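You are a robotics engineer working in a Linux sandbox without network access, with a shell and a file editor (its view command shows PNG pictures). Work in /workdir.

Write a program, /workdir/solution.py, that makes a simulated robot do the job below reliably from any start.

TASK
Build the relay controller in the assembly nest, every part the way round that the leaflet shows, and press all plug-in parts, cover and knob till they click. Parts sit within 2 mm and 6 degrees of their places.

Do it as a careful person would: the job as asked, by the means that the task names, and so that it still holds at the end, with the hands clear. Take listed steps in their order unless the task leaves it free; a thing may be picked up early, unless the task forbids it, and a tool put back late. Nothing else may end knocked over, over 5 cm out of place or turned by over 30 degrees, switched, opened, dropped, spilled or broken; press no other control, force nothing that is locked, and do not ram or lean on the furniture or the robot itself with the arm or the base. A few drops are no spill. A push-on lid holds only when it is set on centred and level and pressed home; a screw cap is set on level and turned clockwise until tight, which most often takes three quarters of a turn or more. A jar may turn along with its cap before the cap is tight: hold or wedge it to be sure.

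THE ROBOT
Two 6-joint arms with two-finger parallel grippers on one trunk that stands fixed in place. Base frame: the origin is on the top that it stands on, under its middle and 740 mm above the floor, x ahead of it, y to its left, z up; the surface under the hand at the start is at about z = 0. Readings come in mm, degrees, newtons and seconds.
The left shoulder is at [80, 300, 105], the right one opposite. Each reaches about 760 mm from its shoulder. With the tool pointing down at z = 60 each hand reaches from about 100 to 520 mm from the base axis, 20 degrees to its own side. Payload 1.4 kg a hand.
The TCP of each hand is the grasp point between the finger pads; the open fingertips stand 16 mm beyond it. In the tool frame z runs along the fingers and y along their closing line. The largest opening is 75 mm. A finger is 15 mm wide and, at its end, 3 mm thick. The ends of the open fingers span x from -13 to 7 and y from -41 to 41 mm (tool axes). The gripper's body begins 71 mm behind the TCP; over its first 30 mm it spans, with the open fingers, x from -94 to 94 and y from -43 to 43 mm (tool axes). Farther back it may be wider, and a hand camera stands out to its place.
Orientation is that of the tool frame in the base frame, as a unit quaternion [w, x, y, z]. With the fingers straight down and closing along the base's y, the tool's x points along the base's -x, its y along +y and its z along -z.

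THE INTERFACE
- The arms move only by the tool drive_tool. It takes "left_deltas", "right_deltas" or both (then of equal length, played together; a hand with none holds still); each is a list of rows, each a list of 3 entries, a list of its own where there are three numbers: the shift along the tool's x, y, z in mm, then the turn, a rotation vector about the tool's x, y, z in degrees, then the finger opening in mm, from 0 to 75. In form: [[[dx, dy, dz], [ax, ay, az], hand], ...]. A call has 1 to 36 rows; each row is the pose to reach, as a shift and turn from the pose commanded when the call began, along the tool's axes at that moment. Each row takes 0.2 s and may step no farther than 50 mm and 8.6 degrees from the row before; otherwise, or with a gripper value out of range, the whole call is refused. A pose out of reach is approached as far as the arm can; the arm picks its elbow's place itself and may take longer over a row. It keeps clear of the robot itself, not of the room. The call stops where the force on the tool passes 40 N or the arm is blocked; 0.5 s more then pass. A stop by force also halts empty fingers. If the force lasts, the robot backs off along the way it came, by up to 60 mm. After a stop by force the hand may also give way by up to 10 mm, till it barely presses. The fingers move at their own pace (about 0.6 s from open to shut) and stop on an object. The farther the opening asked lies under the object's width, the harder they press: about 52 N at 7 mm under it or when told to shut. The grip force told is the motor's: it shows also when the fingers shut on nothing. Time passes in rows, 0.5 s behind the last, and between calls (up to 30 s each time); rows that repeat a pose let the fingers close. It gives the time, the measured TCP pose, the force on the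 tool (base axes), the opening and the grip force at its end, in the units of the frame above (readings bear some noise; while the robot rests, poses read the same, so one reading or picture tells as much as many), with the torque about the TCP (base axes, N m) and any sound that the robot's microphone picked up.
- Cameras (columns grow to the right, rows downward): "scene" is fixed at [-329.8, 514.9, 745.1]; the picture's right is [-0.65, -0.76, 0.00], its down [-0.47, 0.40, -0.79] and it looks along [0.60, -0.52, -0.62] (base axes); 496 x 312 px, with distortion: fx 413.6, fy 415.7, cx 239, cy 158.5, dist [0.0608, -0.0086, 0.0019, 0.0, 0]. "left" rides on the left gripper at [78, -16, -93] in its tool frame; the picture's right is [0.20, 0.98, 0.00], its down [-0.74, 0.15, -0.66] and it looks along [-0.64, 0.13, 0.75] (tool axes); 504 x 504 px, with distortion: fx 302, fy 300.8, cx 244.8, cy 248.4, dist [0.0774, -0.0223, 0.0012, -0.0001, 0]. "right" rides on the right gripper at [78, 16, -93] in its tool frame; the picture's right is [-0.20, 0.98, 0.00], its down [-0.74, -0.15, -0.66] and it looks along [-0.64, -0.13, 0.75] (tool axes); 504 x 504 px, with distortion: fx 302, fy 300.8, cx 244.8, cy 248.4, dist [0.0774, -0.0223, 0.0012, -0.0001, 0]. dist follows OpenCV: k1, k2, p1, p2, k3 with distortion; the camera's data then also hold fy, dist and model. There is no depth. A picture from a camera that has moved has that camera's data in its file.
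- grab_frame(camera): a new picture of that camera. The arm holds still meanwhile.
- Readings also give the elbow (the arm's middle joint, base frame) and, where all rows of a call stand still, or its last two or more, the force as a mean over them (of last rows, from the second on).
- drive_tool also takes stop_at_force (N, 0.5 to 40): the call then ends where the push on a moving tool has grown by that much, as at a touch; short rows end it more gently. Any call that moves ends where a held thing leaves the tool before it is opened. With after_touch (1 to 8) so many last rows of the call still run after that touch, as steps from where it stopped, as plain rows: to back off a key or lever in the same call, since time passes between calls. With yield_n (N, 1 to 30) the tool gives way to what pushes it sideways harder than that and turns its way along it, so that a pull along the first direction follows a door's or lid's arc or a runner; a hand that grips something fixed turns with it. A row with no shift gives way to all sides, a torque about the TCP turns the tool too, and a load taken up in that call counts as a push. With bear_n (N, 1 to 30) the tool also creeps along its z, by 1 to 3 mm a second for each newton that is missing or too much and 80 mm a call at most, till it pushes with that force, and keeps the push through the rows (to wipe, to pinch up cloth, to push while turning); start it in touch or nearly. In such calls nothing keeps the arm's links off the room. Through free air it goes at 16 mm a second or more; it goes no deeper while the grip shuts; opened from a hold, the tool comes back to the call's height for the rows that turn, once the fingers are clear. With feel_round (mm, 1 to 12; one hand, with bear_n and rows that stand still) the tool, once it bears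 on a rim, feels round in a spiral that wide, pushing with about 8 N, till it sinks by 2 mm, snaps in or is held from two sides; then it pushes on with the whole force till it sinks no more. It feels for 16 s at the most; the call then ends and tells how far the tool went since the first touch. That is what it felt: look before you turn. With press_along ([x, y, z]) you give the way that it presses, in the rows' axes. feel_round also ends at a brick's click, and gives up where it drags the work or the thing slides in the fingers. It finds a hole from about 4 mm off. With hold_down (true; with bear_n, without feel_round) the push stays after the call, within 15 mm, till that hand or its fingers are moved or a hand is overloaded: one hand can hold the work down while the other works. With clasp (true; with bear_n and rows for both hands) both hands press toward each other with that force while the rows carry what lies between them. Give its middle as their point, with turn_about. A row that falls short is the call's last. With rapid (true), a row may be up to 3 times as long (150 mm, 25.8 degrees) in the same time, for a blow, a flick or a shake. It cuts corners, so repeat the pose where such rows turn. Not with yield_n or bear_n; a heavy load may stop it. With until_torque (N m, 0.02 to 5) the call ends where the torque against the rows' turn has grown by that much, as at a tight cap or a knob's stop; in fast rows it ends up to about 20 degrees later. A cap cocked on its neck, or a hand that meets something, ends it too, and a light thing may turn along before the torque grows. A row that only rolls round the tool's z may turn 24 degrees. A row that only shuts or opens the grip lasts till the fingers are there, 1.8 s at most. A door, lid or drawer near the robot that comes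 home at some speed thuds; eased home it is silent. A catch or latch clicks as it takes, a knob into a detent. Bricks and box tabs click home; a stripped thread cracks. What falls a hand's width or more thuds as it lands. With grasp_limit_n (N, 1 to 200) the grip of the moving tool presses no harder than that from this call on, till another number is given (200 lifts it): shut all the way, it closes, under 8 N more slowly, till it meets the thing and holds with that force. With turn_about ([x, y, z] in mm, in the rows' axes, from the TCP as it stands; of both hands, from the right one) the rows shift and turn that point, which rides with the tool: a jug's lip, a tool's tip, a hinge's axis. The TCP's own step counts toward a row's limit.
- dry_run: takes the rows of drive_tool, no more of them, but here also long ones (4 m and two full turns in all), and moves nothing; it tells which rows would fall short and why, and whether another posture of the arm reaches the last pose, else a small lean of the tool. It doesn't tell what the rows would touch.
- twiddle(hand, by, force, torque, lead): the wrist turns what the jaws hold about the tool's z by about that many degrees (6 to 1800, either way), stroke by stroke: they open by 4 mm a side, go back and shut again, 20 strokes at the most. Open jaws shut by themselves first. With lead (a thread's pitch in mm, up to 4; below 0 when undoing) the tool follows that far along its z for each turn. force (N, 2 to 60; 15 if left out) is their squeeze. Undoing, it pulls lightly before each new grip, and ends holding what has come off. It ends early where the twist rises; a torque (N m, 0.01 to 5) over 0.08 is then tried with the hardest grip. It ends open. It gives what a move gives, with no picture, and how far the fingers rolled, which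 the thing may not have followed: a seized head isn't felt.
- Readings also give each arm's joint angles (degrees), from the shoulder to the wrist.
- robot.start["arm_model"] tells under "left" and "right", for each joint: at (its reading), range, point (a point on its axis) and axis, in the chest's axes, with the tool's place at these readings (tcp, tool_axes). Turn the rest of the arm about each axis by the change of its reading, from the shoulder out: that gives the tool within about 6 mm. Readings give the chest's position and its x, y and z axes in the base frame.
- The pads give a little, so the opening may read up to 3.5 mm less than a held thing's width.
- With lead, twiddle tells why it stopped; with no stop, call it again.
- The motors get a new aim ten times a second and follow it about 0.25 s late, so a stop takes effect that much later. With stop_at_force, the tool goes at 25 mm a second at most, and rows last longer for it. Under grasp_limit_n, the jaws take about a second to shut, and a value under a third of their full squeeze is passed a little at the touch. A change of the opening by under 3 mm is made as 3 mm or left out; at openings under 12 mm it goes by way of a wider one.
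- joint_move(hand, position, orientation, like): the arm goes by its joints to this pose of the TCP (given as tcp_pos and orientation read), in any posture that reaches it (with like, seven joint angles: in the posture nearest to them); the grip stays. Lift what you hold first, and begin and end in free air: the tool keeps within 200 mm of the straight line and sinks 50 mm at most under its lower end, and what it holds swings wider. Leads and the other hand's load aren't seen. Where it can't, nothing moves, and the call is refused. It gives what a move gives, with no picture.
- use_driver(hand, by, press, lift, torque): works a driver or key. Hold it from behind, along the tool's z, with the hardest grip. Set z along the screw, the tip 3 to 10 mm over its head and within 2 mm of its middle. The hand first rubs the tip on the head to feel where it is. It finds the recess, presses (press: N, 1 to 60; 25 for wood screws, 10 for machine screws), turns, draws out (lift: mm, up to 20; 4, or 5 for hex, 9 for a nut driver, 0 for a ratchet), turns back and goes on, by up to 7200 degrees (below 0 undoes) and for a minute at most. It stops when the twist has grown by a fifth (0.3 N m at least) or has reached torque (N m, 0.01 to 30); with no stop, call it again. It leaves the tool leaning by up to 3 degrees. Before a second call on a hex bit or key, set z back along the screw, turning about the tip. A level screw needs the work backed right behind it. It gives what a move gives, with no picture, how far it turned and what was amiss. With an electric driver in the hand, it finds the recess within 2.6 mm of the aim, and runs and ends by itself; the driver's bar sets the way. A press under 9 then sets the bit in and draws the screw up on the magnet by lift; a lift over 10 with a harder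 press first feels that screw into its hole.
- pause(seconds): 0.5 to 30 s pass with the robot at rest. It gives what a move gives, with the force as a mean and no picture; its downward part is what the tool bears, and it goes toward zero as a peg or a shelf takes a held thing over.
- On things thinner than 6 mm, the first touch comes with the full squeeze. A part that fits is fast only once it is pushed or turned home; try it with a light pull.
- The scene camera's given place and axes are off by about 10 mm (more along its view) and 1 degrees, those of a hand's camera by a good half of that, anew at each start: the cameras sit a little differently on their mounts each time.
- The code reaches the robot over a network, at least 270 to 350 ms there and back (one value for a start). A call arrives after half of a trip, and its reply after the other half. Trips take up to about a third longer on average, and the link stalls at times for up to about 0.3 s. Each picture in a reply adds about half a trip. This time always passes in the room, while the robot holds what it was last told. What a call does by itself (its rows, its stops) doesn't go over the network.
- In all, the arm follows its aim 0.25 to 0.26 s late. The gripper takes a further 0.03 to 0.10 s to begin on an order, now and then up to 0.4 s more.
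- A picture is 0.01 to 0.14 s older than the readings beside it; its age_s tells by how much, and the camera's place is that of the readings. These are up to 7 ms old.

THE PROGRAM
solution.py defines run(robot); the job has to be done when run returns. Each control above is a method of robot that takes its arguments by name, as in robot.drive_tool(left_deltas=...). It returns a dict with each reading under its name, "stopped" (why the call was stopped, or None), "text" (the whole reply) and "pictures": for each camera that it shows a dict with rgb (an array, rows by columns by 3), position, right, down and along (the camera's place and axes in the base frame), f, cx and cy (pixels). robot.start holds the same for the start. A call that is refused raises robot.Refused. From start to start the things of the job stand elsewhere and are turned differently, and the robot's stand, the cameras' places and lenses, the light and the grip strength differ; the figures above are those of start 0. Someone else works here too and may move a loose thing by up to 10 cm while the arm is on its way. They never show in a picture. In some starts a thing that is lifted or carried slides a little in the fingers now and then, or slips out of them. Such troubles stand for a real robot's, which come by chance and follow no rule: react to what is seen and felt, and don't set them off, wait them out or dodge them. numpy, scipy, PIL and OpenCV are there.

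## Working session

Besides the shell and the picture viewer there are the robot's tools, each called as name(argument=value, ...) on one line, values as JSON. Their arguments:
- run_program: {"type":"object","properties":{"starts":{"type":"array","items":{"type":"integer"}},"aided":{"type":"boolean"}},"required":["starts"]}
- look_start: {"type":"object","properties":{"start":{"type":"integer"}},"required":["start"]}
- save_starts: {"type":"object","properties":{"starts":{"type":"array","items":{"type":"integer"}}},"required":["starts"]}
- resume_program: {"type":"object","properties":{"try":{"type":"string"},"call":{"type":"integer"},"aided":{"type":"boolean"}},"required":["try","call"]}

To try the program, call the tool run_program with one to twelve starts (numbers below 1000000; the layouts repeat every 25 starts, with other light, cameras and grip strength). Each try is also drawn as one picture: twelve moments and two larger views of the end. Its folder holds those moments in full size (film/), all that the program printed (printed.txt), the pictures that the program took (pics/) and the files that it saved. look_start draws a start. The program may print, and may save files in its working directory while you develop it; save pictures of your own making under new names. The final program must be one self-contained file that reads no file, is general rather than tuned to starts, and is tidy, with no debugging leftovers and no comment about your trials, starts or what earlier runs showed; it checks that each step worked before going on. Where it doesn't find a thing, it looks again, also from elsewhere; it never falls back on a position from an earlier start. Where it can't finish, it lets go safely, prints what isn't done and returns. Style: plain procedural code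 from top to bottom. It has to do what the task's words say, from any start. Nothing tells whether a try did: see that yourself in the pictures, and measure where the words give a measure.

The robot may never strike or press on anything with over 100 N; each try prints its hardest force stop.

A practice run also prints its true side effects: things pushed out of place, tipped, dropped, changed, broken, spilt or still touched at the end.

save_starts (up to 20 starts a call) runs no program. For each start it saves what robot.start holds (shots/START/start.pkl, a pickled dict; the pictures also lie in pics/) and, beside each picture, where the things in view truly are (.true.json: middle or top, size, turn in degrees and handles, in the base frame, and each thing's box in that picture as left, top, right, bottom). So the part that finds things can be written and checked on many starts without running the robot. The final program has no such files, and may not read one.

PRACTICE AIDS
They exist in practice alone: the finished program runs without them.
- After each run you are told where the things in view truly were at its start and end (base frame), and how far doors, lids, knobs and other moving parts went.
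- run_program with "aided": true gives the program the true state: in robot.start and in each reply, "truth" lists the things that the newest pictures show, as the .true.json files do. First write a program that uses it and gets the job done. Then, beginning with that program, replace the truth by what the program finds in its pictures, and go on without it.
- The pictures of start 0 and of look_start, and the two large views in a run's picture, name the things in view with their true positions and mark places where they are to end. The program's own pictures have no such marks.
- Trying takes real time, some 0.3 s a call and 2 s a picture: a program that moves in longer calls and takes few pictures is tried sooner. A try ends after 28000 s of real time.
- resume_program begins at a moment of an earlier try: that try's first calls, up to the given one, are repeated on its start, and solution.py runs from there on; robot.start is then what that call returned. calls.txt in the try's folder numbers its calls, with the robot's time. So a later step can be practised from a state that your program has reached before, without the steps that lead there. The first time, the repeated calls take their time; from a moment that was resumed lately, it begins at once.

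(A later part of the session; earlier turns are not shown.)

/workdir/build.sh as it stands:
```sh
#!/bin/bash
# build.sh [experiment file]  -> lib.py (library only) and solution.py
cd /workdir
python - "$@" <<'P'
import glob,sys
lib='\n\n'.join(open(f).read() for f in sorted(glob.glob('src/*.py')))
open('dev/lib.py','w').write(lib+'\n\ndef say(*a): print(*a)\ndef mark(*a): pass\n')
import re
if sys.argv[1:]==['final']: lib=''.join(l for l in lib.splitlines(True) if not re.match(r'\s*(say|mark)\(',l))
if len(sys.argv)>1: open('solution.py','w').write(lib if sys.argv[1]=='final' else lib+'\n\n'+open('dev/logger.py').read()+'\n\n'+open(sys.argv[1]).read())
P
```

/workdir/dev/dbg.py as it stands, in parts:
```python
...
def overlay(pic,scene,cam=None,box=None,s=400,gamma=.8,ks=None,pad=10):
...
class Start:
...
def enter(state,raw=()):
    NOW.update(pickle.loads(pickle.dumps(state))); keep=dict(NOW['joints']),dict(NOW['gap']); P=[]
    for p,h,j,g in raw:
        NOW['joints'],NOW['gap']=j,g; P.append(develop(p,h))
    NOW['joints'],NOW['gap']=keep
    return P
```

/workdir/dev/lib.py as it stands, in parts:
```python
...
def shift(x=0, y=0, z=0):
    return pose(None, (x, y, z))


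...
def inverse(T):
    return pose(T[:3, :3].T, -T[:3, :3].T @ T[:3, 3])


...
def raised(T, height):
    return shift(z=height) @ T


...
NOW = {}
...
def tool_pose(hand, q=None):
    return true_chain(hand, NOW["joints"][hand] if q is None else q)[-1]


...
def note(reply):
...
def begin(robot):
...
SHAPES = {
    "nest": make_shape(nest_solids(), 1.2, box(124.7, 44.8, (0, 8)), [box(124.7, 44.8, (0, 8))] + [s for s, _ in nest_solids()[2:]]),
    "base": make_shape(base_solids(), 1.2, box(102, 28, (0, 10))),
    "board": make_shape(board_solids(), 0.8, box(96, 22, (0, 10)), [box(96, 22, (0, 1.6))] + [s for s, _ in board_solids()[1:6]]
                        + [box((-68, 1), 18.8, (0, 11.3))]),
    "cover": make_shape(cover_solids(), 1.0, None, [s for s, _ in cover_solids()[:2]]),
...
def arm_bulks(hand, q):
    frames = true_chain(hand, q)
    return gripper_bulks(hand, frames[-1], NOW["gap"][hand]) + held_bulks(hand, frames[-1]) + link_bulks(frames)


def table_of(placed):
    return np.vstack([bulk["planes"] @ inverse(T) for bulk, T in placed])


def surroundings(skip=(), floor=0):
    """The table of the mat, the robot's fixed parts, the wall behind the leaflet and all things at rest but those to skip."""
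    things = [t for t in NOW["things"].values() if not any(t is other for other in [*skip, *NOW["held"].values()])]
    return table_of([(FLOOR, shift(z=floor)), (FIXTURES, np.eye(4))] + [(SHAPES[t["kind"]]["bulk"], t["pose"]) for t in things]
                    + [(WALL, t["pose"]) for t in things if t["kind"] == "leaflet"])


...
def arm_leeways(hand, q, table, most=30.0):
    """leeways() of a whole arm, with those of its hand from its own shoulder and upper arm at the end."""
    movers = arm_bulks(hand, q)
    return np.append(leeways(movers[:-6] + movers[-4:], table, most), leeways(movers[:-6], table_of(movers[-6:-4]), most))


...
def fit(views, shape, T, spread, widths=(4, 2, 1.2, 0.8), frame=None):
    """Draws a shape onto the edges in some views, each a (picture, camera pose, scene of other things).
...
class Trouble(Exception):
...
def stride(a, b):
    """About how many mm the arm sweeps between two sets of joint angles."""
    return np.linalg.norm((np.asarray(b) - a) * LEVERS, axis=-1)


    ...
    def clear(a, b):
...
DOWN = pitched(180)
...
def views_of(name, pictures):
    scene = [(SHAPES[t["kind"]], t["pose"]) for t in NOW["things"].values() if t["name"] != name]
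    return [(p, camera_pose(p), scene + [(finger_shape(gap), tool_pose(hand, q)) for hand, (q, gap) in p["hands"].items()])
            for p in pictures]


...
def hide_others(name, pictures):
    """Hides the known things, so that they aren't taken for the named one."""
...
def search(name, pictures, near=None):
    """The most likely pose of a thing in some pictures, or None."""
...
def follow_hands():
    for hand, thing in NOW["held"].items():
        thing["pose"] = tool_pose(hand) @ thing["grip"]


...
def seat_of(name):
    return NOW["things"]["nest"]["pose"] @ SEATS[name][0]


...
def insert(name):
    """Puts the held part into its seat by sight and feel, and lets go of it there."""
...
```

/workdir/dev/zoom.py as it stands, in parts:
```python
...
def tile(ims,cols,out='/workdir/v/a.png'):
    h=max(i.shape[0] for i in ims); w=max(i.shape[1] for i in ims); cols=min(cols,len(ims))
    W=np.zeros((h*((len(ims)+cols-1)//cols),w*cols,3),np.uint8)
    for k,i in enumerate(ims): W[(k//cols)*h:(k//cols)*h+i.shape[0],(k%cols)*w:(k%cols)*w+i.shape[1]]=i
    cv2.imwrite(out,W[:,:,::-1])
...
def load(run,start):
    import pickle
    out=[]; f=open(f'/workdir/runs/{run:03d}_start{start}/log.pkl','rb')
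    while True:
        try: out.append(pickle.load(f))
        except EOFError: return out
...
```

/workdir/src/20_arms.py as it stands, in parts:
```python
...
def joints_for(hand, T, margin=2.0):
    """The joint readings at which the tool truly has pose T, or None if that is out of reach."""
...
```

run_program(starts=[1,11,6,15,20,22])

```text
start 1: the program ran to its end; ended at 1160 s after 623 calls; force stops 0; side effects: rc relay is still touched; picture: runs/016_start1/film.png
truly, at the start (base frame, mm): dark grey housing base middle [185.0, 88.0, 7.0], turned 103.0 degrees; blue main board middle [415.0, 311.0, 13.0], turned -67.0 degrees; yellow plug-in relay middle [436.0, 4.0, 7.0], turned 46.0 degrees; teal plug-in relay middle [407.0, -114.0, 7.0], turned 126.0 degrees; yellow plug-in relay middle [173.0, -144.0, 7.0], turned 173.0 degrees; red fuse carrier middle [317.0, -268.0, 5.0], turned -72.0 degrees; orange terminal plug middle [491.0, -123.0, 7.0], turned 33.0 degrees; small display board middle [469.0, -204.0, 18.0], turned -98.0 degrees; pale grey housing cover middle [207.0, 366.0, 20.0], turned -95.0 degrees; black knob middle [400.0, 55.0, 8.0], turned -98.0 degrees; foam kit tray middle [300.0, -140.0, 7.0], turned -90.0 degrees; controller leaflet middle [618.0, 150.0, 133.0], turned -89.0 degrees; finished goods bin middle [635.0, -370.0, 30.0], turned -90.0 degrees
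truly, at the end (base frame, mm): dark grey housing base middle [305.0, 135.0, 15.0], turned -90.0 degrees; blue main board middle [304.0, 131.0, 27.0], turned -90.0 degrees; yellow plug-in relay middle [304.0, 190.0, 32.0], turned -91.0 degrees; teal plug-in relay middle [304.0, 172.0, 32.0], turned -90.0 degrees; yellow plug-in relay middle [224.0, 373.0, 172.0], turned 22.0 degrees; red fuse carrier middle [317.0, -268.0, 5.0], turned -72.0 degrees; green terminal plug middle [242.0, -269.0, 7.0], turned 77.0 degrees; small display board middle [469.0, -204.0, 18.0], turned -98.0 degrees; pale grey housing cover middle [207.0, 366.0, 20.0], turned -95.0 degrees; black knob middle [400.0, 55.0, 8.0], turned -98.0 degrees; foam kit tray middle [300.0, -140.0, 7.0], turned -90.0 degrees

start 11: the program ran to its end; ended at 341 s after 188 calls; force stops 0; side effects: rc shell is still touched; picture: runs/016_start11/film.png
truly, at the start (base frame, mm): dark grey housing base middle [166.0, 37.0, 7.0], turned -114.0 degrees; blue main board middle [288.0, 227.0, 13.0], turned -85.0 degrees; teal plug-in relay middle [432.0, -484.0, 7.0], turned -96.0 degrees; yellow plug-in relay middle [398.0, -368.0, 7.0], turned -12.0 degrees; red fuse carrier middle [201.0, -197.0, 5.0], turned 126.0 degrees; green terminal plug middle [220.0, -122.0, 7.0], turned -43.0 degrees; orange terminal plug middle [98.0, -115.0, 7.0], turned -68.0 degrees; small display board middle [423.0, -269.0, 18.0], turned -145.0 degrees; pale grey housing cover middle [456.0, 218.0, 20.0], turned -92.0 degrees; black knob middle [417.0, -45.0, 8.0], turned -46.0 degrees; foam kit tray middle [300.0, -340.0, 7.0], turned -90.0 degrees; controller leaflet middle [609.0, -29.0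, 133.0], turned -91.0 degrees; finished goods bin middle [635.0, -570.0, 30.0], turned -90.0 degrees
truly, at the end (base frame, mm): dark grey housing base middle [209.0, -356.0, 152.0], turned 157.0 degrees; blue main board middle [288.0, 227.0, 13.0], turned -85.0 degrees; yellow plug-in relay middle [532.0, -452.0, 7.0], turned 25.0 degrees; teal plug-in relay middle [432.0, -484.0, 7.0], turned -96.0 degrees; yellow plug-in relay middle [398.0, -368.0, 7.0], turned -12.0 degrees; red fuse carrier middle [201.0, -197.0, 5.0], turned 126.0 degrees; green terminal plug middle [220.0, -122.0, 7.0], turned -43.0 degrees; orange terminal plug middle [98.0, -115.0, 7.0], turned -68.0 degrees; small display board middle [423.0, -269.0, 18.0], turned -145.0 degrees; pale grey housing cover middle [456.0, 218.0, 20.0], turned -92.0 degrees; black knob middle [417.0, -45.0, 8.0], turned -46.0 degrees; foam kit tray middle [300.0, -340.0, 7.0], turned -90.0 degrees

start 6: the program ran to its end; ended at 273 s after 147 calls; force stops 0; side effects: rc shell is still touched; picture: runs/016_start6/film.png
truly, at the start (base frame, mm): dark grey housing base middle [169.0, 72.0, 7.0], turned 62.0 degrees; blue main board middle [399.0, 302.0, 13.0], turned -175.0 degrees; yellow plug-in relay middle [541.0, -394.0, 7.0], turned 125.0 degrees; teal plug-in relay middle [479.0, -275.0, 7.0], turned -79.0 degrees; yellow plug-in relay middle [441.0, -105.0, 7.0], turned 23.0 degrees; red fuse carrier middle [396.0, -291.0, 5.0], turned 93.0 degrees; green terminal plug middle [117.0, -143.0, 7.0], turned 73.0 degrees; orange terminal plug middle [284.0, -529.0, 7.0], turned 99.0 degrees; small display board middle [412.0, -449.0, 18.0], turned 40.0 degrees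; pale grey housing cover middle [386.0, 130.0, 20.0], turned 6.0 degrees; black knob middle [364.0, -197.0, 8.0], turned 63.0 degrees; foam kit tray middle [300.0, -340.0, 7.0], turned -90.0 degrees; controller leaflet middle [622.0, -68.0, 133.0], turned -90.0 degrees; finished goods bin middle [635.0, -570.0, 30.0], turned -90.0 degrees
truly, at the end (base frame, mm): dark grey housing base middle [212.0, 361.0, 143.0], turned 26.0 degrees; blue main board middle [399.0, 302.0, 13.0], turned -175.0 degrees; yellow plug-in relay middle [541.0, -394.0, 7.0], turned 125.0 degrees; teal plug-in relay middle [479.0, -275.0, 7.0], turned -79.0 degrees; yellow plug-in relay middle [441.0, -105.0, 7.0], turned 23.0 degrees; red fuse carrier middle [396.0, -291.0, 5.0], turned 93.0 degrees; green terminal plug middle [117.0, -143.0, 7.0], turned 73.0 degrees; orange terminal plug middle [284.0, -529.0, 7.0], turned 99.0 degrees; small display board middle [412.0, -449.0, 18.0], turned 40.0 degrees; pale grey housing cover middle [386.0, 130.0, 20.0], turned 6.0 degrees; black knob middle [416.0, 19.0, 8.0], turned -69.0 degrees; foam kit tray middle [300.0, -340.0, 7.0], turned -90.0 degrees

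start 15: the program ran to its end; ended at 570 s after 343 calls; force stops 0; side effects: rc main is still touched; picture: runs/016_start15/film.png
truly, at the start (base frame, mm): dark grey housing base middle [268.0, 382.0, 7.0], turned -134.0 degrees; blue main board middle [128.0, 129.0, 13.0], turned 57.0 degrees; yellow plug-in relay middle [544.0, -253.0, 7.0], turned -7.0 degrees; teal plug-in relay middle [425.0, 23.0, 7.0], turned 14.0 degrees; yellow plug-in relay middle [446.0, -192.0, 7.0], turned -16.0 degrees; red fuse carrier middle [416.0, -60.0, 5.0], turned -43.0 degrees; green terminal plug middle [145.0, -239.0, 7.0], turned -100.0 degrees; orange terminal plug middle [159.0, -22.0, 7.0], turned 28.0 degrees; small display board middle [278.0, -406.0, 18.0], turned -27.0 degrees; pale grey housing cover middle [456.0, 355.0, 20.0], turned -105.0 degrees; black knob middle [414.0, -289.0, 8.0], turned 127.0 degrees; foam kit tray middle [300.0, -240.0, 7.0], turned -90.0 degrees; finished goods bin middle [635.0, -470.0, 30.0], turned -90.0 degrees; controller leaflet middle [591.0, 18.0, 133.0], turned -92.0 degrees
truly, at the end (base frame, mm): dark grey housing base middle [383.0, 39.0, 21.0], turned -35.0 degrees; blue main board middle [306.0, 28.0, 34.0], turned -90.0 degrees; yellow plug-in relay middle [544.0, -253.0, 7.0], turned -7.0 degrees; red fuse carrier middle [416.0, -60.0, 5.0], turned -43.0 degrees; green terminal plug middle [145.0, -239.0, 7.0], turned -100.0 degrees; orange terminal plug middle [159.0, -22.0, 7.0], turned 28.0 degrees; small display board middle [278.0, -406.0, 18.0], turned -27.0 degrees; pale grey housing cover middle [462.0, 384.0, 20.0], turned -110.0 degrees; black knob middle [414.0,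 -289.0, 8.0], turned 127.0 degrees; foam kit tray middle [300.0, -240.0, 7.0], turned -90.0 degrees; controller leaflet middle [591.0, 18.0, 133.0], turned -92.0 degrees

start 20: the program ran to its end; ended at 128 s after 74 calls; force stops 0; side effects: rc shell is still touched; picture: runs/016_start20/film.png
truly, at the start (base frame, mm): dark grey housing base middle [178.0, 241.0, 7.0], turned -79.0 degrees; blue main board middle [338.0, 288.0, 13.0], turned -90.0 degrees; yellow plug-in relay middle [572.0, -299.0, 7.0], turned -69.0 degrees; yellow plug-in relay middle [94.0, -82.0, 7.0], turned 5.0 degrees; red fuse carrier middle [92.0, -146.0, 5.0], turned 103.0 degrees; green terminal plug middle [437.0, -168.0, 7.0], turned 133.0 degrees; orange terminal plug middle [150.0, -243.0, 7.0], turned 85.0 degrees; small display board middle [152.0, 17.0, 18.0], turned 69.0 degrees; pale grey housing cover middle [455.0, 220.0, 20.0], turned 89.0 degrees; black knob middle [343.0, -111.0, 8.0], turned 95.0 degrees; foam kit tray middle [300.0, -240.0, 7.0], turned -90.0 degrees; finished goods bin middle [635.0, -470.0, 30.0], turned -90.0 degrees; controller leaflet middle [608.0, 17.0, 133.0], turned -89.0 degrees
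truly, at the end (base frame, mm): dark grey housing base middle [176.0, 239.0, 27.0], turned -80.0 degrees; blue main board middle [338.0, 288.0, 13.0], turned -90.0 degrees; yellow plug-in relay middle [572.0, -299.0, 7.0], turned -69.0 degrees; teal plug-in relay middle [456.0, 63.0, 7.0], turned 58.0 degrees; yellow plug-in relay middle [94.0, -82.0, 7.0], turned 5.0 degrees; red fuse carrier middle [92.0, -146.0, 5.0], turned 103.0 degrees; green terminal plug middle [437.0, -168.0, 7.0], turned 133.0 degrees; orange terminal plug middle [150.0, -243.0, 7.0], turned 85.0 degrees; small display board middle [152.0, 17.0, 18.0], turned 69.0 degrees; pale grey housing cover middle [455.0, 220.0, 20.0], turned 89.0 degrees; black knob middle [420.0, -45.0, 8.0], turned 155.0 degrees

start 22: the program ran to its end; ended at 317 s after 173 calls; force stops 0; side effects: rc main is still touched; picture: runs/016_start22/film.png
truly, at the start (base frame, mm): dark grey housing base middle [149.0, 143.0, 7.0], turned 170.0 degrees; blue main board middle [350.0, 210.0, 13.0], turned -90.0 degrees; yellow plug-in relay middle [512.0, -471.0, 7.0], turned -48.0 degrees; teal plug-in relay middle [458.0, -30.0, 7.0], turned 63.0 degrees; yellow plug-in relay middle [418.0, -112.0, 7.0], turned 76.0 degrees; red fuse carrier middle [378.0, -51.0, 5.0], turned -38.0 degrees; green terminal plug middle [399.0, 6.0, 7.0], turned -2.0 degrees; orange terminal plug middle [388.0, -496.0, 7.0], turned 7.0 degrees; small display board middle [417.0, -394.0, 18.0], turned -166.0 degrees; pale grey housing cover middle [495.0, 267.0, 20.0], turned -131.0 degrees; black knob middle [216.0, -142.0, 8.0], turned 37.0 degrees; foam kit tray middle [300.0, -340.0, 7.0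], turned -90.0 degrees; controller leaflet middle [602.0, -113.0, 133.0], turned -88.0 degrees; finished goods bin middle [635.0, -570.0, 30.0], turned -90.0 degrees
truly, at the end (base frame, mm): dark grey housing base middle [305.0, -65.0, 15.0], turned -90.0 degrees; blue main board middle [306.0, -70.0, 31.0], turned -90.0 degrees; yellow plug-in relay middle [512.0, -471.0, 7.0], turned -48.0 degrees; teal plug-in relay middle [458.0, -30.0, 7.0], turned 63.0 degrees; yellow plug-in relay middle [418.0, -112.0, 7.0], turned 76.0 degrees; red fuse carrier middle [378.0, -51.0, 5.0], turned -38.0 degrees; orange terminal plug middle [388.0, -496.0, 7.0], turned 7.0 degrees; small display board middle [417.0, -394.0, 18.0], turned -166.0 degrees; pale grey housing cover middle [495.0, 267.0, 20.0], turned -131.0 degrees; black knob middle [216.0, -142.0, 8.0], turned 37.0 degrees; foam kit tray middle [300.0, -340.0, 7.0], turned -90.0 degrees; controller leaflet middle [602.0, -113.0, 133.0], turned -88.0 degrees
```

```bash
cd /workdir; for s in 11 6 20; do echo == $s; grep -v '##' runs/016_start$s/dbg.txt | cut -c1-130 | head -42; done
```

```text
== 11
  24    41    base 1 right q 0.66 lead 101 [157.   33.7   4.5] [-0.05 -0.02  1.  ]
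  24    41 carry base right cost 2 direct
  27    51    hover q 0.87 [-1.8  4.   4.2  0.7  2.6 -1.9]
  29    55    settled 1 [ 0.63  0.47 -1.12]
  31    57    closed [ 0.6  0.4 -1.1  0.1  0.3  0.1] 55.0 56
  33    59    held q 0.85 0 [ 1.4 -0.1 -0.2  0.3 -0.1 -0.2]
  35    62    held q 0.83 0 [-0.   0.1 -0.  -0.1  0.  -0. ]
  35    62    anchor q 0.89 [ 0.93 -1.65 -0.96]
  36    64    settled 0 [ 0.95 -0.21  2.39]
  37    64    held q 0.82 0 [ 0.  -0.   0.   0.1 -0.   0. ]
  37    64    anchor q 0.89 [ 0.64 -1.79 -0.96]
  40    68    settled 2 [ 0.31 -0.16  0.25]
  43    70    held q 0.81 0 [-0.   0.  -0.1 -0.   0.2 -0. ]
  43    70    anchor q 0.88 [ 0.31 -0.88 -1.04]
  43    70    misfit [ 1.8 -0.5  1.3  0.2 -0.2 -0.2]
  45    72    held q 0.84 0 [ 0.  -0.  -0.  -0.1  0.1  0. ]
  45    72    anchor q 0.89 [-0.13 -1.31 -0.85]
  46    74    settled 0 [ 0.93 -0.33  1.45]
  47    74    held q 0.76 0 [ 0.   0.  -0.   0.1 -0.1 -0. ]
  47    74    anchor q 0.89 [-0.72 -0.41 -1.04]
  50    77    settled 2 [ 0.02 -0.09  1.02]
  52    95    held q 0.83 0 [ 0.   0.  -0.2 -0.1 -0.6  0.1]
  52    95    anchor q 0.89 [ 0.71 -1.5  -2.39]
  52    95    misfit [-3.4  0.6  4.6  0.1  1.8 -0.4]
  54    97    held q 0.81 0 [-0.  -0.   0.   0.   0.2 -0. ]
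  54    97    anchor q 0.89 [ 0.71 -1.35 -2.18]
  61   107    settled 6 [ 0.72  2.48 13.41]
  62   107    held q 0.82 0 [ 0.   0.  -0.   0.  -0.2 -0. ]
  62   107    anchor q 0.89 [ 0.55 -2.49 -1.2 ]
  69   116    settled 6 [0.02 0.24 8.86]
  71   133    held q 0.69 11 [ 0.  -0.   0.   0.1 -0.7 -0. ]
  71   133    anchor q 0.87 [ 0.63 -1.16 -2.42]
  71   133    misfit [ 1.3  0.4  1.5 -1.1 -0.2  0. ]
  73   135    held q 0.62 11 [ 0.  -0.   0.   0.  -0.4  0. ]
  73   135    anchor q 0.89 [ 0.81 -1.35 -3.  ]
  80   146    settled 6 [-0.47  1.18 15.43]
  81   146    held q 0.72 0 [ 0.1 -0.   0.   0.  -1.  -0. ]
  81   146    anchor q 0.87 [ 0.75 -1.31 -2.35]
  88   155    settled 6 [-0.19  0.52  8.68]
  90   172    held q 0.70 0 [ 0.   0.   0.1 -0.  -0.8 -0.1]
  90   172    anchor q 0.86 [-0.06 -0.29 -2.6 ]
  90   172    misfit [ 0.7  0.3  1.8 -1.5 -0.3 -0.1]
== 6
  24    41    knob 1 right q 0.86 lead 1396 [ 359.  -195.3   -4.4] [0.02 0.01 1.  ]
  26    46    knob 2 right q 0.85 lead 1642 [ 359.2 -193.1   -3.5] [0. 0. 1.]
  26    46 move knob right 25.08116242373235 [407.39  19.82   0.  ]
  28    51    hover q 0.82 [ 0.4  0.7  3.3 -0.1  0.7 -0.2]
  29    53    settled 0 [-0.1  -0.11 -3.26]
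  31    55    closed [-0.7 -0.  -3.2  0.3 -0.  -0.1] 18.6 20
  33    57    held q 0.85 0 [-2.2 -0.5  2.1  0.1 -0.1  0. ]
  36    68    held q 0.85 0 [-0.7 -0.1  0.7  0.1  0.9  0. ]
  43    78    base 1 right q 0.77 lead 111 [162.   75.1   0.8] [-0.01  0.04  1.  ]
  43    78 move base left 21.216440584033762 [179.7  210.37   0.  ]
  46    86    hover q 0.63 [ 3.   5.4  2.2  0.6 -0.4  0.1]
  48    87    hover q 0.73 [ 1.4 -0.  -2.6 -0.7  1.3  0.3]
  49    89    settled 0 [-0.16  0.02 -0.15]
  51    92    closed [ 0.  -0.1 -0.2  0.  -0.1 -0.2] 55.3 56
  53    93    held q 0.65 11 [-1.   0.1  0.2  0.5 -0.6  0.3]
  56   105    held q 0.85 0 [-0.   0.1  0.1  0.  -0.1  0.1]
  61   112    base 1 left q 0.73 lead 16 [182.7 208.7  -0.1] [-0.01 -0.25  0.97]
  63   117    base 2 left q 0.84 lead 168 [178.9 209.2  -1.4] [0. 0. 1.]
  63   117 carry base left cost 5 direct
  65   126    hover q 0.87 [ 2.3 -0.6  1.4  0.1  0.  -0.5]
  66   128    settled 0 [ 0.57 -0.92  0.32]
  68   131    closed [ 0.8 -0.7  0.3 -0.1  0.   0.1] 55.4 56
  70   132    held q 0.86 0 [-0.6  0.1 -0.6 -0.2 -0.2  0. ]
  72   138    held q 0.87 0 [ 0.  -0.  -0.   0.1 -0.   0. ]
  72   138    anchor q 0.89 [ 0.87 -0.85 -0.71]
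  73   140    settled 0 [-0.75  0.75  1.48]
  74   140    held q 0.81 0 [-0.   0.  -0.  -0.2 -0.  -0. ]
  74   140    anchor q 0.89 [ 1.05 -0.91 -0.58]
  81   147    settled 6 [1.34 0.4  2.03]
  84   150    held q 0.79 0 [-0.   0.   0.   0.1  0.1 -0. ]
  84   150    anchor q 0.89 [ 2.25  0.   -0.65]
  84   150    misfit [-0.  -0.1  1.5  0.2  0.   0. ]
  86   152    held q 0.82 0 [ 0.  -0.  -0.1 -0.  -0.   0. ]
  86   152    anchor q 0.88 [ 2.12  0.26 -0.35]
  87   153    settled 0 [-0.57  0.2   0.89]
  88   153    held q 0.81 0 [-0.  0. -0. -0. -0. -0.]
  88   153    anchor q 0.89 [ 2.22  0.57 -0.51]
  90   156    settled 1 [-0.85  0.11  0.46]
  92   174    held q 0.78 0 [-0.1  0.  -0.5  0.5  1.6 -0. ]
  92   174    anchor q 0.89 [ 0.82 -1.35 -2.43]
  92   174    misfit [ 0.5  0.1  1.5  0.8 -0.   0.1]
  94   176    held q 0.82 0 [-0.1 -0.  -0.1  0.   1.1  0. ]
== 20
  24    41    knob 1 right q 0.79 lead 1431 [ 339.  -103.4   -3.8] [-0.01 -0.03  1.  ]
  26    47    knob 2 right q 0.83 lead 1847 [ 339.4 -103.3   -3.5] [ 0.01 -0.03  1.  ]
  30    52    knob 1 right q 0.86 lead 1445 [ 340.8 -105.4   -4.3] [-0.   -0.02  1.  ]
  32    57    knob 2 right q 0.84 lead 1807 [ 340.3 -104.4   -2.6] [-0.    0.02  1.  ]
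  32    57 move knob right 0.028182493500406025 [415.7  -38.46   0.  ]
  34    63    hover q 0.81 [-1.3 -1.3  4.   0.1  0.1 -0.2]
  35    66    settled 0 [-1.09 -0.29 -1.28]
  37    68    closed [-0.3  1.1 -1.3  0.1  0.1 -0.1] 18.4 20
  39    70    held q 0.84 0 [-2.1 -0.6 -0.7  0.2  1.3 -0.1]
  42    78    held q 0.84 0 [-0.1 -0.1  0.2  0.1  0.2 -0.1]
  49    88    base 1 left q 0.65 lead 10 [169.7 239.    1.9] [0.   0.17 0.98]
  52    94    base 2 right q 0.79 lead 199 [168.6 239.5   0.9] [-0.   -0.01  1.  ]
  52    94 carry base right cost 32 direct
  54    98    hover q 0.85 [ 1.3  0.3  0.8  0.5  0.7 -0.4]
  55   101    settled 0 [ 0.62 -0.82 -1.5 ]
  57   104    closed [-1.3  0.3 -1.1 -0.3 -0.3 -0. ] 55.2 56
  59   105    held q 0.76 0 [-0.7  0.1  0.1  0.1  0.2  0.4]
  59   105 TROUBLE no clear way for the right arm
  61   108 move base right None [ 429.64 -397.09    0.  ]
  61   108 TROUBLE no clear way for the right arm
  63   111 move base right None [ 445.39 -394.97    0.  ]
  63   111 TROUBLE no clear way for the right arm
  65   114 move base right None [ 399.22 -406.64    0.  ]
  65   114 TROUBLE no clear way for the right arm
  67   117 move base right None [ 438.9  -387.52    0.  ]
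  67   117 TROUBLE no clear way for the right arm
  69   120 move base right None [ 315.67 -412.32    0.  ]
  69   120 TROUBLE no clear way for the right arm
  71   123 move base right None [ 457.92 -402.36    0.  ]
  71   123 TROUBLE no clear way for the right arm
  73   126 move base right None [ 426.24 -407.59    0.  ]
  73   126 TROUBLE no clear way for the right arm
  73   126 LEFT base
  74   127 Traceback (most recent call last):
  File "solution.py", line 1919, in run
    for hand in SIDE: travel(hand,PARKED)
                      ~~~~~~^^^^^^^^^^^^^
  File "solution.py", line 1068, in travel
    raise Trouble(f"no clear way for the {hand} arm")
<run_path>.Trouble: no clear way for the right arm
```

```bash
cd /workdir; grep -E 'misfit|TROUBLE|stopped|heard|built|settled [3-6]|carry|move' runs/016_start1/dbg.txt | cut -c1-150 | head -60;  for s in 15 22; do echo == $s; grep -E 'misfit|TROUBLE|stopped|heard|built|settled [3-6]|carry|move' runs/016_start$s/dbg.txt | cut -c1-130 | head -24; done
```

```text
  26    48 carry base left cost 15 direct
  43    79    settled 4 [-0.27  0.55 -0.12]
  46    82    misfit [ 0.1 -0.5  1.   0.1 -0.  -0. ]
  48    85 ## built base real 136 cpu 14
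  50    88 carry board left cost 4 direct
  68   117    settled 5 [0.02 0.23 0.4 ]
  71   120    misfit [-1.9  1.1  9.6 -0.1  0.5  0.1]
  78   143    misfit [-0.2 -0.1  1.4  0.8  0.2  0.2]
  87   157    settled 6 [ 0.46  0.46 16.47]
  95   167    settled 6 [-0.    0.73 10.44]
  97   184    misfit [ 0.4  0.2  1.5  0.4  0.2 -0. ]
 106   197    settled 6 [-0.66  0.54 16.83]
 114   207    settled 6 [-0.53  0.84 10.06]
 116   224    misfit [ 0.2  0.5  1.5 -0.1  0.2 -0.1]
 117   226 TROUBLE the board doesn't go in
 119   228 move board left None [357.68 408.93   0.  ]
 121   233 TROUBLE the left arm was stopped on its way: None
 123   235 move board left None [338.53 430.89   0.  ]
 130   248 carry board left cost 13 direct
 148   275    settled 6 [-1.17  0.38 -0.28]
 151   278    misfit [-1.8  0.5  1.5  0.1  0.4 -0. ]
 158   288       stopped: stopped in row 3 (left hand): it sank and bears again, or is held from two sides; the commanded pose is now the measured one
 159   288    misfit [-0.9 -0.8  1.8 -0.2  0.4 -0.1]
 167   300       stopped: stopped in row 3 (left hand): it sank and bears again, or is held from two sides; the commanded pose is now the measured one
 168   300    misfit [-1.3 -0.8  1.8  0.7  0.2  0. ]
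 180   314    settled 6 [-0.71  0.63  0.51]
 182   332    misfit [-0.6  0.4  1.6  0.4  0.2  0.1]
 183   334 TROUBLE the board doesn't go in
 185   336 move board left None [354.2 416.6   0. ]
 187   344 TROUBLE the left arm was stopped on its way: None
 189   346 move board left None [330.23 426.29   0.  ]
 196   355 carry board left cost 11 direct
 213   381    misfit [-6.1 -0.4  9.9  1.   1.2  0.1]
 222   407    misfit [-6.  -0.2  9.1  0.   1.1 -0. ]
 231   418    settled 6 [0.08 2.01 7.78]
 239   428    settled 6 [-0.92  1.04  8.9 ]
 241   445    misfit [ 0.   0.3  1.7  0.4  0.3 -0.1]
 250   458    settled 6 [-0.13 -0.67 16.53]
 258   469    settled 6 [-0.83 -0.46  9.54]
 260   486    misfit [-0.3  0.9  1.6  0.2  0.4 -0.1]
 261   488 TROUBLE the board doesn't go in
 263   490 move board left None [356.04 412.52   0.  ]
 265   498 TROUBLE the left arm was stopped on its way: None
 267   500 move board left None [322.39 426.17   0.  ]
 274   514 carry board left cost 52 direct
 290   536    misfit [ 0.8  0.2  9.1 -0.3  0.2  0.1]
 299   546    settled 4 [-0.32  0.51  0.47]
 300   550       stopped: stopped in row 3 (left hand): it sank and bears again, or is held from two sides; the commanded pose is now the measured one
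 301   550    misfit [-0.8  0.1  1.5  0.2  0.3  0. ]
 308   560       stopped: stopped in row 3 (left hand): it sank and bears again, or is held from two sides; the commanded pose is now the measured one
 309   560    misfit [-0.9 -0.9  2.   1.6  0.4  0.2]
 319   571    settled 4 [-0.42  0.15  0.32]
 320   580       stopped: stopped in row 3 (left hand): it sank and bears again, or is held from two sides; the commanded pose is now the measured one
 321   580    misfit [-0.9 -0.8  2.1  0.8  0.7  0.1]
 322   581 TROUBLE the board doesn't go in
 324   584 move board left None [342.85 408.33   0.  ]
 331   597 carry board left cost 21 direct
 350   624    settled 6 [-0.45  0.62  0.74]
 353   627    misfit [-1.  -0.4  1.6  0.4  0.4  0.1]
 361   637    settled 3 [-0.27  0.35 -0.07]
== 15
  26    48 carry base left cost 62 direct
  43    76    settled 3 [-0.31  0.31 -0.2 ]
  46    79    misfit [ 0.8 -0.3  1.  -0.1 -0.1 -0.2]
  48    82 ## built base real 144 cpu 14
  50    86 carry board left cost 11 direct
  68   113    settled 6 [0.01 0.08 0.59]
  71   116    misfit [-0.9  0.1  1.8 -1.   0.6 -0.1]
  80   125    settled 4 [ 0.6   0.43 -0.23]
  81   130       stopped: stopped in row 3 (left hand): it sank and bears again, or is held from two sides; the commanded pose is 
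  82   130    misfit [-0.8 -0.5  2.2  1.4  0.6  0.1]
  95   144    settled 6 [-0.01 -0.04  0.85]
  97   162    misfit [-1.  -0.3  1.5  1.2  0.3  0.2]
 106   175    settled 6 [-0.42 -0.62 17.43]
 114   185    settled 6 [-0.32  0.14 10.58]
 116   202    misfit [-1.2  0.7  1.7  1.   0.5 -0.2]
 117   205 TROUBLE the board doesn't go in
 119   207 move board left None [294.92 329.43   0.  ]
 121   215 TROUBLE the left arm was stopped on its way: None
 123   217 move board left None [328.62 307.05   0.  ]
 130   226 carry board left cost 19 direct
 145   248    misfit [ 0.  -0.4  8.2  0.3  0.1 -0.3]
 153   259       stopped: stopped in row 3 (left hand): it sank and bears again, or is held from two sides; the commanded pose is 
 154   259    misfit [-1.  -1.1  1.6  1.2  0.4 -0.1]
 166   272    settled 6 [ 0.6  -1.15  1.55]
== 22
  26    47 carry base right cost 9 direct
  42    74    misfit [ 1.1 -0.5  1.1 -0.  -0.5 -0.2]
  52    84    settled 5 [-0.16 -0.57  0.7 ]
  54   102    misfit [ 0.9 -0.3  0.8  0.5 -0.2 -0.2]
  56   105 ## built base real 196 cpu 14
  58   108 carry board left cost 10 direct
  60   114 TROUBLE the right arm was stopped on its way: None
  62   115 carry board left cost 17 direct
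  80   141    settled 6 [ 0.1  -1.85  1.07]
  83   144    misfit [-1.4  1.1  1.8 -0.5  0.1  0.2]
  93   154    settled 3 [ 0.62  0.04 -0.02]
  95   172    misfit [2.9 1.4 9.6 2.4 0.3 0.3]
 104   184    settled 6 [ 1.17  2.06 17.05]
 112   194    settled 6 [ 0.91  2.98 10.13]
 114   212    misfit [ 0.5  0.3  1.5  1.4  0.2 -0.3]
 116   214 TROUBLE the nest isn't where it was
 118   217 move board left None [278.96 200.41   0.  ]
 120   222 TROUBLE the left arm was stopped on its way: None
 122   224 move board left None [314.99 235.53   0.  ]
 129   241 carry board left cost 30 direct
 146   268    settled 5 [-0.71  0.17  1.25]
 149   271    misfit [-0.1  0.   1.4  0.2  0.2 -0.1]
 160   283    settled 6 [ 0.52 -0.74  1.49]
 162   302    misfit [-0.8  0.9  1.5  1.3  0.2 -0.1]
```

```bash
cd /workdir; awk '/built board/{f=1} f' runs/016_start1/dbg.txt | grep -v -E 'anchor|settled [012]' | cut -c1-120 | head -100
```

```text
 384   700 ## built board real 1191 cpu 31
 386   705 TROUBLE the left arm was stopped on its way: None
 386   705 ## trouble yellow relay real 1195 cpu 31
 388   707    yellow relay 1 left q 0.83 lead 21 [441.4  22.7   4.5] [ 1. -0. -0.]
 390   714    yellow relay 2 left q 0.84 lead 127 [442.6  24.3   4.8] [ 1.    0.   -0.01]
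 390   714 carry yellow relay right cost 26 handover
 390   714 ## plan yellow relay real 1204 cpu 33
 393   723    hover q 0.85 [-3.4 -4.5  2.1 -0.3 -0.6 -0.4]
 395   725    hover q 0.85 [ 1.7 -4.4 -0.1 -0.1 -0.1  0.1]
 397   726    hover q 0.85 [ 2.  -1.4  0.1  0.2  0.  -0.5]
 401   732    closed [-1.9 -0.3 -1.3 -0.  -0.5  0.2] 27.8 29.0
 403   734    held q 0.85 0 [-1.2 -0.4 -1.1 -0.2  0.   0. ]
 405   739    held q 0.82 0 [ 0.7  0.1 -0.7  0.8  2.4  0.6]
 407   744    hover q 0.77 [ 3.  -0.9  2.1 -0.1  0.2 -0.7]
 410   749    closed [ 0.1 -0.9 -0.2  0.2 -0.2  0.3] 28.1 29.0
 413   752    held q 0.70 0 [-1.8  0.1  1.6 -0.8 -2.   0.7]
 413   752 ## held yellow relay real 1245 cpu 33
 415   756    held q 0.84 0 [ 0.6 -0.1 -0.9 -0.2  2.  -1. ]
 417   758    held q 0.83 0 [ 0.1 -0.1 -0.3 -0.2  0.3 -0.2]
 420   762 ## lined yellow relay real 1262 cpu 34
 421   770       heard snap
 421   770       stopped: stopped in row 3 (left hand): it sank and bears again, or is held from two sides; the commande
 422   770    held q 0.74 0 [ 0.3  0.  -0.3  0.4  0.2 -0.1]
 422   770    misfit [ 1.   0.1 -0.2 -0.8 -2.5  1.7]
 424   773 ## built yellow relay real 1282 cpu 34
 426   776    teal relay 1 right q 0.72 lead 14 [398.8 -93.7   1.6] [ 1.    0.   -0.02]
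 428   783    teal relay 2 right q 0.73 lead 91 [396.7 -93.4   7.7] [1.   0.01 0.02]
 428   783 carry teal relay right cost 23 handover
 428   783 ## plan teal relay real 1294 cpu 35
 431   792    hover q 0.60 [ 0.3 -0.2  1.  -1.4  0.6  0.4]
 434   796    closed [0.5 0.5 0.2 0.3 0.3 0.1] 27.8 29.0
 436   798    held q 0.76 0 [ 2.5 -0.5  1.4  1.  -1.5  1.2]
 438   805    held q 0.79 0 [ 0.2  0.  -0.4 -0.2 -0.4 -0. ]
 440   810    hover q 0.00 [-7.1  1.9 -1.6 -0.1 -0.4 -0.3]
 440   810 TROUBLE the teal relay isn't where it was
 440   810 ## trouble teal relay real 1322 cpu 36
 442   813 move teal relay right None [433.17   6.23   6.25]
 445   825    held q 0.73 0 [-0.2 -0.1  0.3  0.4  0.6  0.3]
 450   832    teal relay 1 right q 0.74 lead 7 [432.1   5.4   6.2] [1.   0.04 0.08]
 452   837    teal relay 2 right q 0.70 lead 38 [432.6   5.9   6.3] [1.   0.   0.02]
 452   837 carry teal relay right cost 49 handover
 452   837 ## plan teal relay real 1351 cpu 38
 454   842    hover q 0.68 [-1.6  2.4  3.1 -0.4  1.2 -2.5]
 457   847    closed [-0.1 -0.  -0.5  0.3  0.1  0.2] 27.8 29.0
 459   849    held q 0.76 0 [ 1.3 -0.3  0.6  0.4 -2.3  1.7]
 461   856    held q 0.77 0 [-0.  -0.1 -0.1 -0.2  0.   0.2]
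 463   861    hover q 0.00 [-6.7  4.2 -0.2 -0.3 -0.  -0.5]
 463   861 TROUBLE the teal relay isn't where it was
 463   861 ## trouble teal relay real 1378 cpu 38
 465   864 move teal relay right None [442.63 -39.97   6.25]
 467   867    held q 0.71 0 [-0.2 -0.2  0.2  0.2  0.5  0.9]
 473   878    teal relay 1 right q 0.76 lead 26 [441.6 -39.6   8. ] [1.   0.02 0.  ]
 475   883    teal relay 2 right q 0.78 lead 198 [443.  -40.7   5.7] [ 1.    0.01 -0.01]
 475   883 carry teal relay right cost 47 handover
 475   883 ## plan teal relay real 1401 cpu 40
 477   888    hover q 0.70 [-3.6  2.6 -1.7  0.1  0.2  1.9]
 480   893    closed [ 0.6 -1.3 -0.2 -0.6  0.2 -0.4] 27.8 29.0
 482   894    held q 0.80 0 [ 0.  -0.3  4.2  1.9 -1.7 -0.2]
 484   897    held q 0.75 0 [ 0.7  0.2 -1.2 -0.6  4.9 -0.6]
 486   903    hover q 0.00 [-4.9  2.3 -2.9 -0.  -0.1 -0.5]
 486   903 TROUBLE the teal relay isn't where it was
 486   903 ## trouble teal relay real 1424 cpu 40
 488   906 move teal relay right None [188.06   8.38   6.25]
 491   914    held q 0.75 0 [-1.  -0.5  1.2 -0.1  0.4 -0. ]
 496   921    teal relay 1 right q 0.71 lead 10 [189.8   9.3   3.2] [-1.    0.04  0.03]
 498   926    teal relay 2 right q 0.74 lead 106 [190.5   8.6   4.2] [ 1.   -0.01 -0.02]
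 498   926 carry teal relay right cost 35 handover
 498   926 ## plan teal relay real 1451 cpu 41
 500   930    hover q 0.73 [ 0.4 -1.2 -0.8  0.1  0.5  0.8]
 503   935    closed [-0.9  1.   1.4 -0.3 -0.6 -0. ] 28.1 29.0
 505   936    held q 0.75 0 [-0.6 -0.5  1.2  1.3 -0.4  0.5]
 507   940    held q 0.76 0 [-0.6 -0.1  0.9  0.2 -0.8  0.2]
 509   945    hover q 0.00 [-7.   1.8  0.5 -0.  -0.3 -0.3]
 509   945 TROUBLE the teal relay isn't where it was
 509   945 ## trouble teal relay real 1474 cpu 42
 511   948 move teal relay right None [402.99 -29.54   6.25]
 514   960    held q 0.75 0 [ 0.1  0.1 -0.   0.6  0.3  0.2]
 519   968    teal relay 1 right q 0.67 lead 14 [403.  -29.3   4.2] [ 1.    0.01 -0.09]
 521   971    teal relay 2 right q 0.66 lead 43 [403.2 -30.9   7.2] [ 1.   -0.01 -0.02]
 521   971 carry teal relay right cost 49 handover
 521   971 ## plan teal relay real 1506 cpu 43
 523   978    hover q 0.68 [ 0.8  0.7  2.9 -0.2 -0.1 -0.3]
 530   988    settled 6 [-2.05 -1.86 -4.11]
 532   991    closed [ 3.  -2.  -3.   2.2  0.1  1. ] 28.1 29.0
 534   992    held q 0.80 0 [-1.7 -0.1  3.5  0.1 -4.   2.4]
 536  1000    held q 0.72 0 [-1.7 -0.1  1.2 -0.2  4.2 -1. ]
 538  1007 TROUBLE the left arm was stopped on its way: None
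 538  1007 ## trouble teal relay real 1554 cpu 44
 540  1009 move teal relay right None [189.67  -9.96   6.25]
 542  1012    held q 0.77 0 [ 0.5 -0.2 -1.1 -0.8  1.9  1.6]
 547  1020    teal relay 1 right q 0.75 lead 5 [189.2  -7.1   3.3] [ 1.   -0.03  0.02]
 549  1025    teal relay 2 right q 0.77 lead 100 [189.5  -7.8   5.1] [ 1.   -0.   -0.01]
 549  1025 carry teal relay right cost 20 handover
 549  1025 ## plan teal relay real 1575 cpu 45
 551  1031    hover q 0.77 [ 1.1 -0.3  1.7  0.6 -0.2  0.5]
 554  1036    closed [ 0.5  0.8 -0.1 -0.2 -0.2  0.1] 28.1 29.0
 556  1038    held q 0.79 0 [-1.7 -0.5  1.  -1.  -0.3  1.3]
 558  1041    held q 0.81 0 [ 0.4  0.2 -0.4  0.6  3.4  0.3]
 560  1046    hover q 0.73 [-3.8  1.1  0.4 -1.3 -0.3  0. ]
 563  1056    closed [1.7 0.  0.8 0.  0.3 0.2] 30.2 29.0
```

```bash
cd /workdir; cat >> dev/dbg.py <<'P'
def marks(run,n):
    """list of (tag, call, state, raw pictures since the previous mark)"""
    L=load(run,n); begin(Start(L)); out=[]; raw=[]
    for name,k,r in L[1:]:
        if name=='grab_frame': raw.append((r['pictures'][k['camera']],k['camera'],dict(NOW['joints']),dict(NOW['gap'])))
        elif name=='mark': out.append((k['tag'],k['call'],r,raw)); raw=[]
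        elif isinstance(r,dict) and 'left_tcp_pos' in r: note(r)
    return out
def at(run,n,call,M={}):
    if (run,n) not in M: M.clear(); M[run,n]=marks(run,n)
    tag,c,st,raw=next(m for m in M[run,n] if m[1]>=call); return enter(st,raw)
def scene_of(*names): return [(SHAPES[NOW['things'][k]['kind']],NOW['things'][k]['pose']) for k in names]
P
sed -i 's/^open(.dev\/lib.py.,.w.).write(lib+.*$/open("dev\/lib.py","w").write(lib+"\\n\\nLOUD=[]\\ndef say(*a): LOUD and print(*a)\\ndef mark(*a): pass\\n")/' build.sh; ./build.sh
cat > /tmp/a.py <<'P'
import sys; sys.path.insert(0,'/workdir/dev')
from dbg import *
ims=[]
for c in (440,463,486):
    P=at(16,1,c); p=P[-1]; im=p['rgb'].copy(); im[p['covered']]=im[p['covered']]*.7+(70,0,0); ims.append(cv2.resize(im,(420,420)))
P=at(16,1,413); follow_hands(); h='left'
ims.append(overlay(P[-1],scene_of('yellow relay'),s=420,pad=25))
P=at(16,1,420); th=NOW['held'][h]
ims.append(overlay(P[-1],[(SHAPES['yellow relay'],tool_pose(h,P[-1]['joints'])@th['grip'])],s=420,pad=25))
P=at(16,1,440); th=NOW['held']['right']
ims.append(overlay(P[-2],[(SHAPES['teal relay'],tool_pose('right',P[-2]['joints'])@th['grip'])],s=420,pad=25))
tile(ims,3)
P
python /tmp/a.py
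```

```text
(no output)
```

View /workdir/v/a.png

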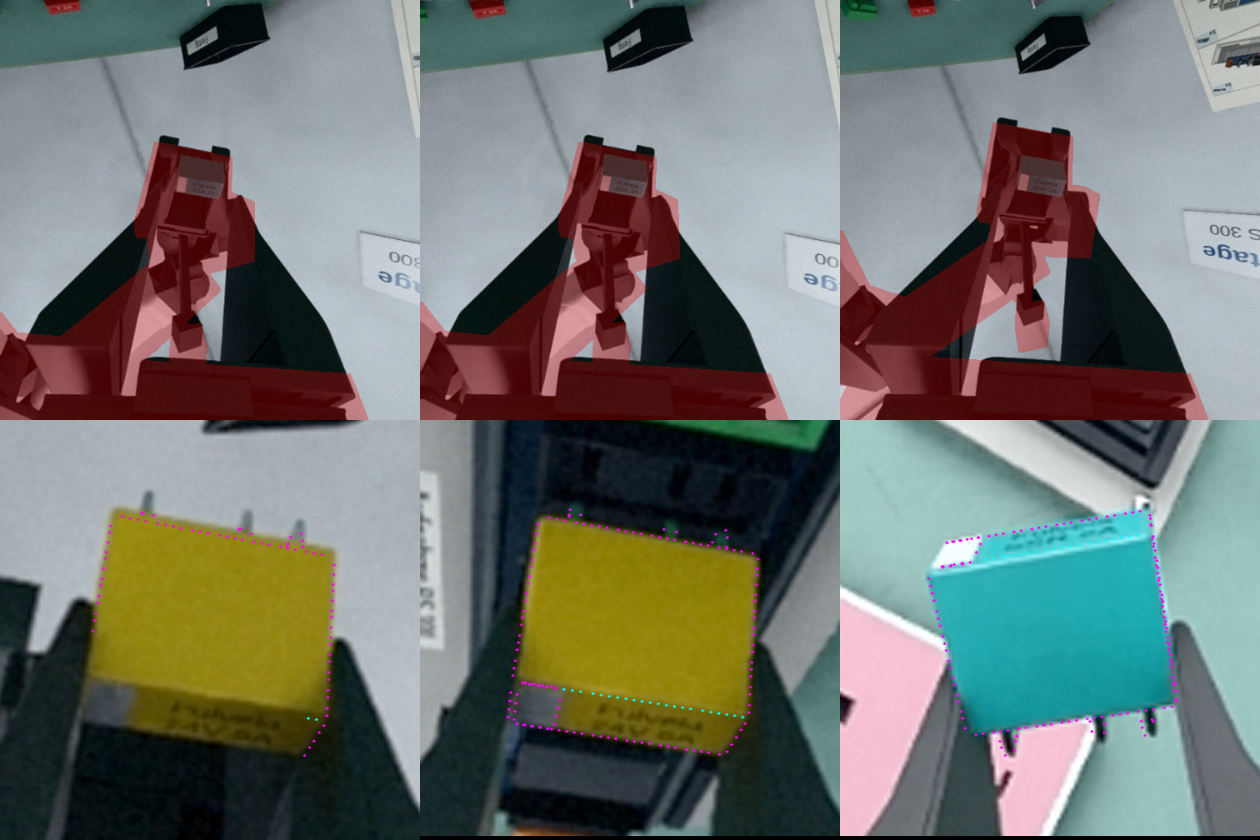

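```bash
cd /workdir; cat > /tmp/a.py <<'P'
import sys; sys.path.insert(0,'/workdir/dev')
from dbg import *
at(16,20,59); hand='right'; print({h:np.degrees(q) for h,q in NOW['joints'].items()}); th=NOW['held'][hand]
goal=joints_for(hand,raised(seat_of('base'),18)@inverse(th['grip'])); print(np.degrees(goal))
A=surroundings(floor=35); B=table_of(arm_bulks('left', NOW['joints']['left'])); table=np.vstack([A,B]); print(len(A),len(B))
for q in (NOW['command'][hand],goal):
    l=arm_leeways(hand,q,table,60); o=np.argsort(l)[:6]; print(o,l[o])
print([(k,len(SHAPES[t['kind']]['bulk']['planes'])) for k,t in NOW['things'].items()])
for up in (10,20,40,60,100):
    q=joints_for(hand,raised(tool_pose(hand),up)); 
    if q is not None: l=arm_leeways(hand,q,table,60); o=np.argsort(l)[:4]; print(up,stride(q,NOW['command'][hand]),o,l[o])
    else: print(up,None)
P
python /tmp/a.py
```

```text
{'left': array([-25.34, -27.82, 108.33,  80.1 ,  89.64,  -0.08]), 'right': array([ 74.53,  50.31,  50.1 ,  61.62,  79.7 , -25.72])}
[ 47.78  18.85  99.95  46.11  74.79 -42.05]
36 23
[ 0 53 54 48 49 41] [-9.79  9.8  11.94 22.32 25.34 28.56]
[ 0  7 11 12  6  9] [-8.93 10.7  10.7  10.7  10.7  10.7 ]
[('nest', 8), ('tray', 1), ('board', 7), ('cover', 2), ('base', 1), ('leaflet', 1), ('bin', 1), ('yellow relay', 1), ('teal relay', 1), ('second yellow relay', 1), ('fuse', 1), ('orange plug', 1), ('green plug', 1), ('display', 3), ('knob', 1)]
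10 18.121271460990915 [ 0 53 54 48] [-6.4  11.07 13.28 18.54]
20 38.861531504195355 [ 0 53 54 48] [ 3.6  11.16 13.39 18.3 ]
40 92.06030241018246 [54 53 48 40] [ 5.65 11.34 14.31 16.61]
60 192.20876445744065 [54 48 53 49] [-7.38  8.6  11.52 13.6 ]
100 None
```

```bash
cd /workdir; cat > /tmp/a.py <<'P'
import sys; sys.path.insert(0,'/workdir/dev')
from dbg import *
ims=[]
for n,ks in ((6,(2,4)),(20,(4,6))):
    P=at(16,n,45); 
    for k in ks:
        p=P[k]; hide_others('knob',[]); 
        if k==ks[1]: T=tool_pose(p['hand'],p['joints'])@shift(z=21)@DOWN
        else: T=search('knob',[p],(np.array([359,-195,0]) if n==6 else np.array([340,-104,0]),50))
        T,q,_=fit(views_of('knob',[p]),SHAPES['knob'],T,(4,4,4,10,10,10),(7,4,2.5,1.4,.8)); print(q,T[:3,3])
        ims.append(overlay(p,[(SHAPES['knob'],T)],s=300,pad=12))
P=at(16,1,43+5)
tile(ims,4)
P
python /tmp/a.py
```

```text
0.8474524782093392 [ 359.3  -190.22   -3.26]
0.8499006549037648 [ 356.84 -190.11   20.6 ]
0.8625637499477923 [ 340.61 -106.11   -4.49]
0.26128058569507295 [ 335.56 -103.7    35.71]
```

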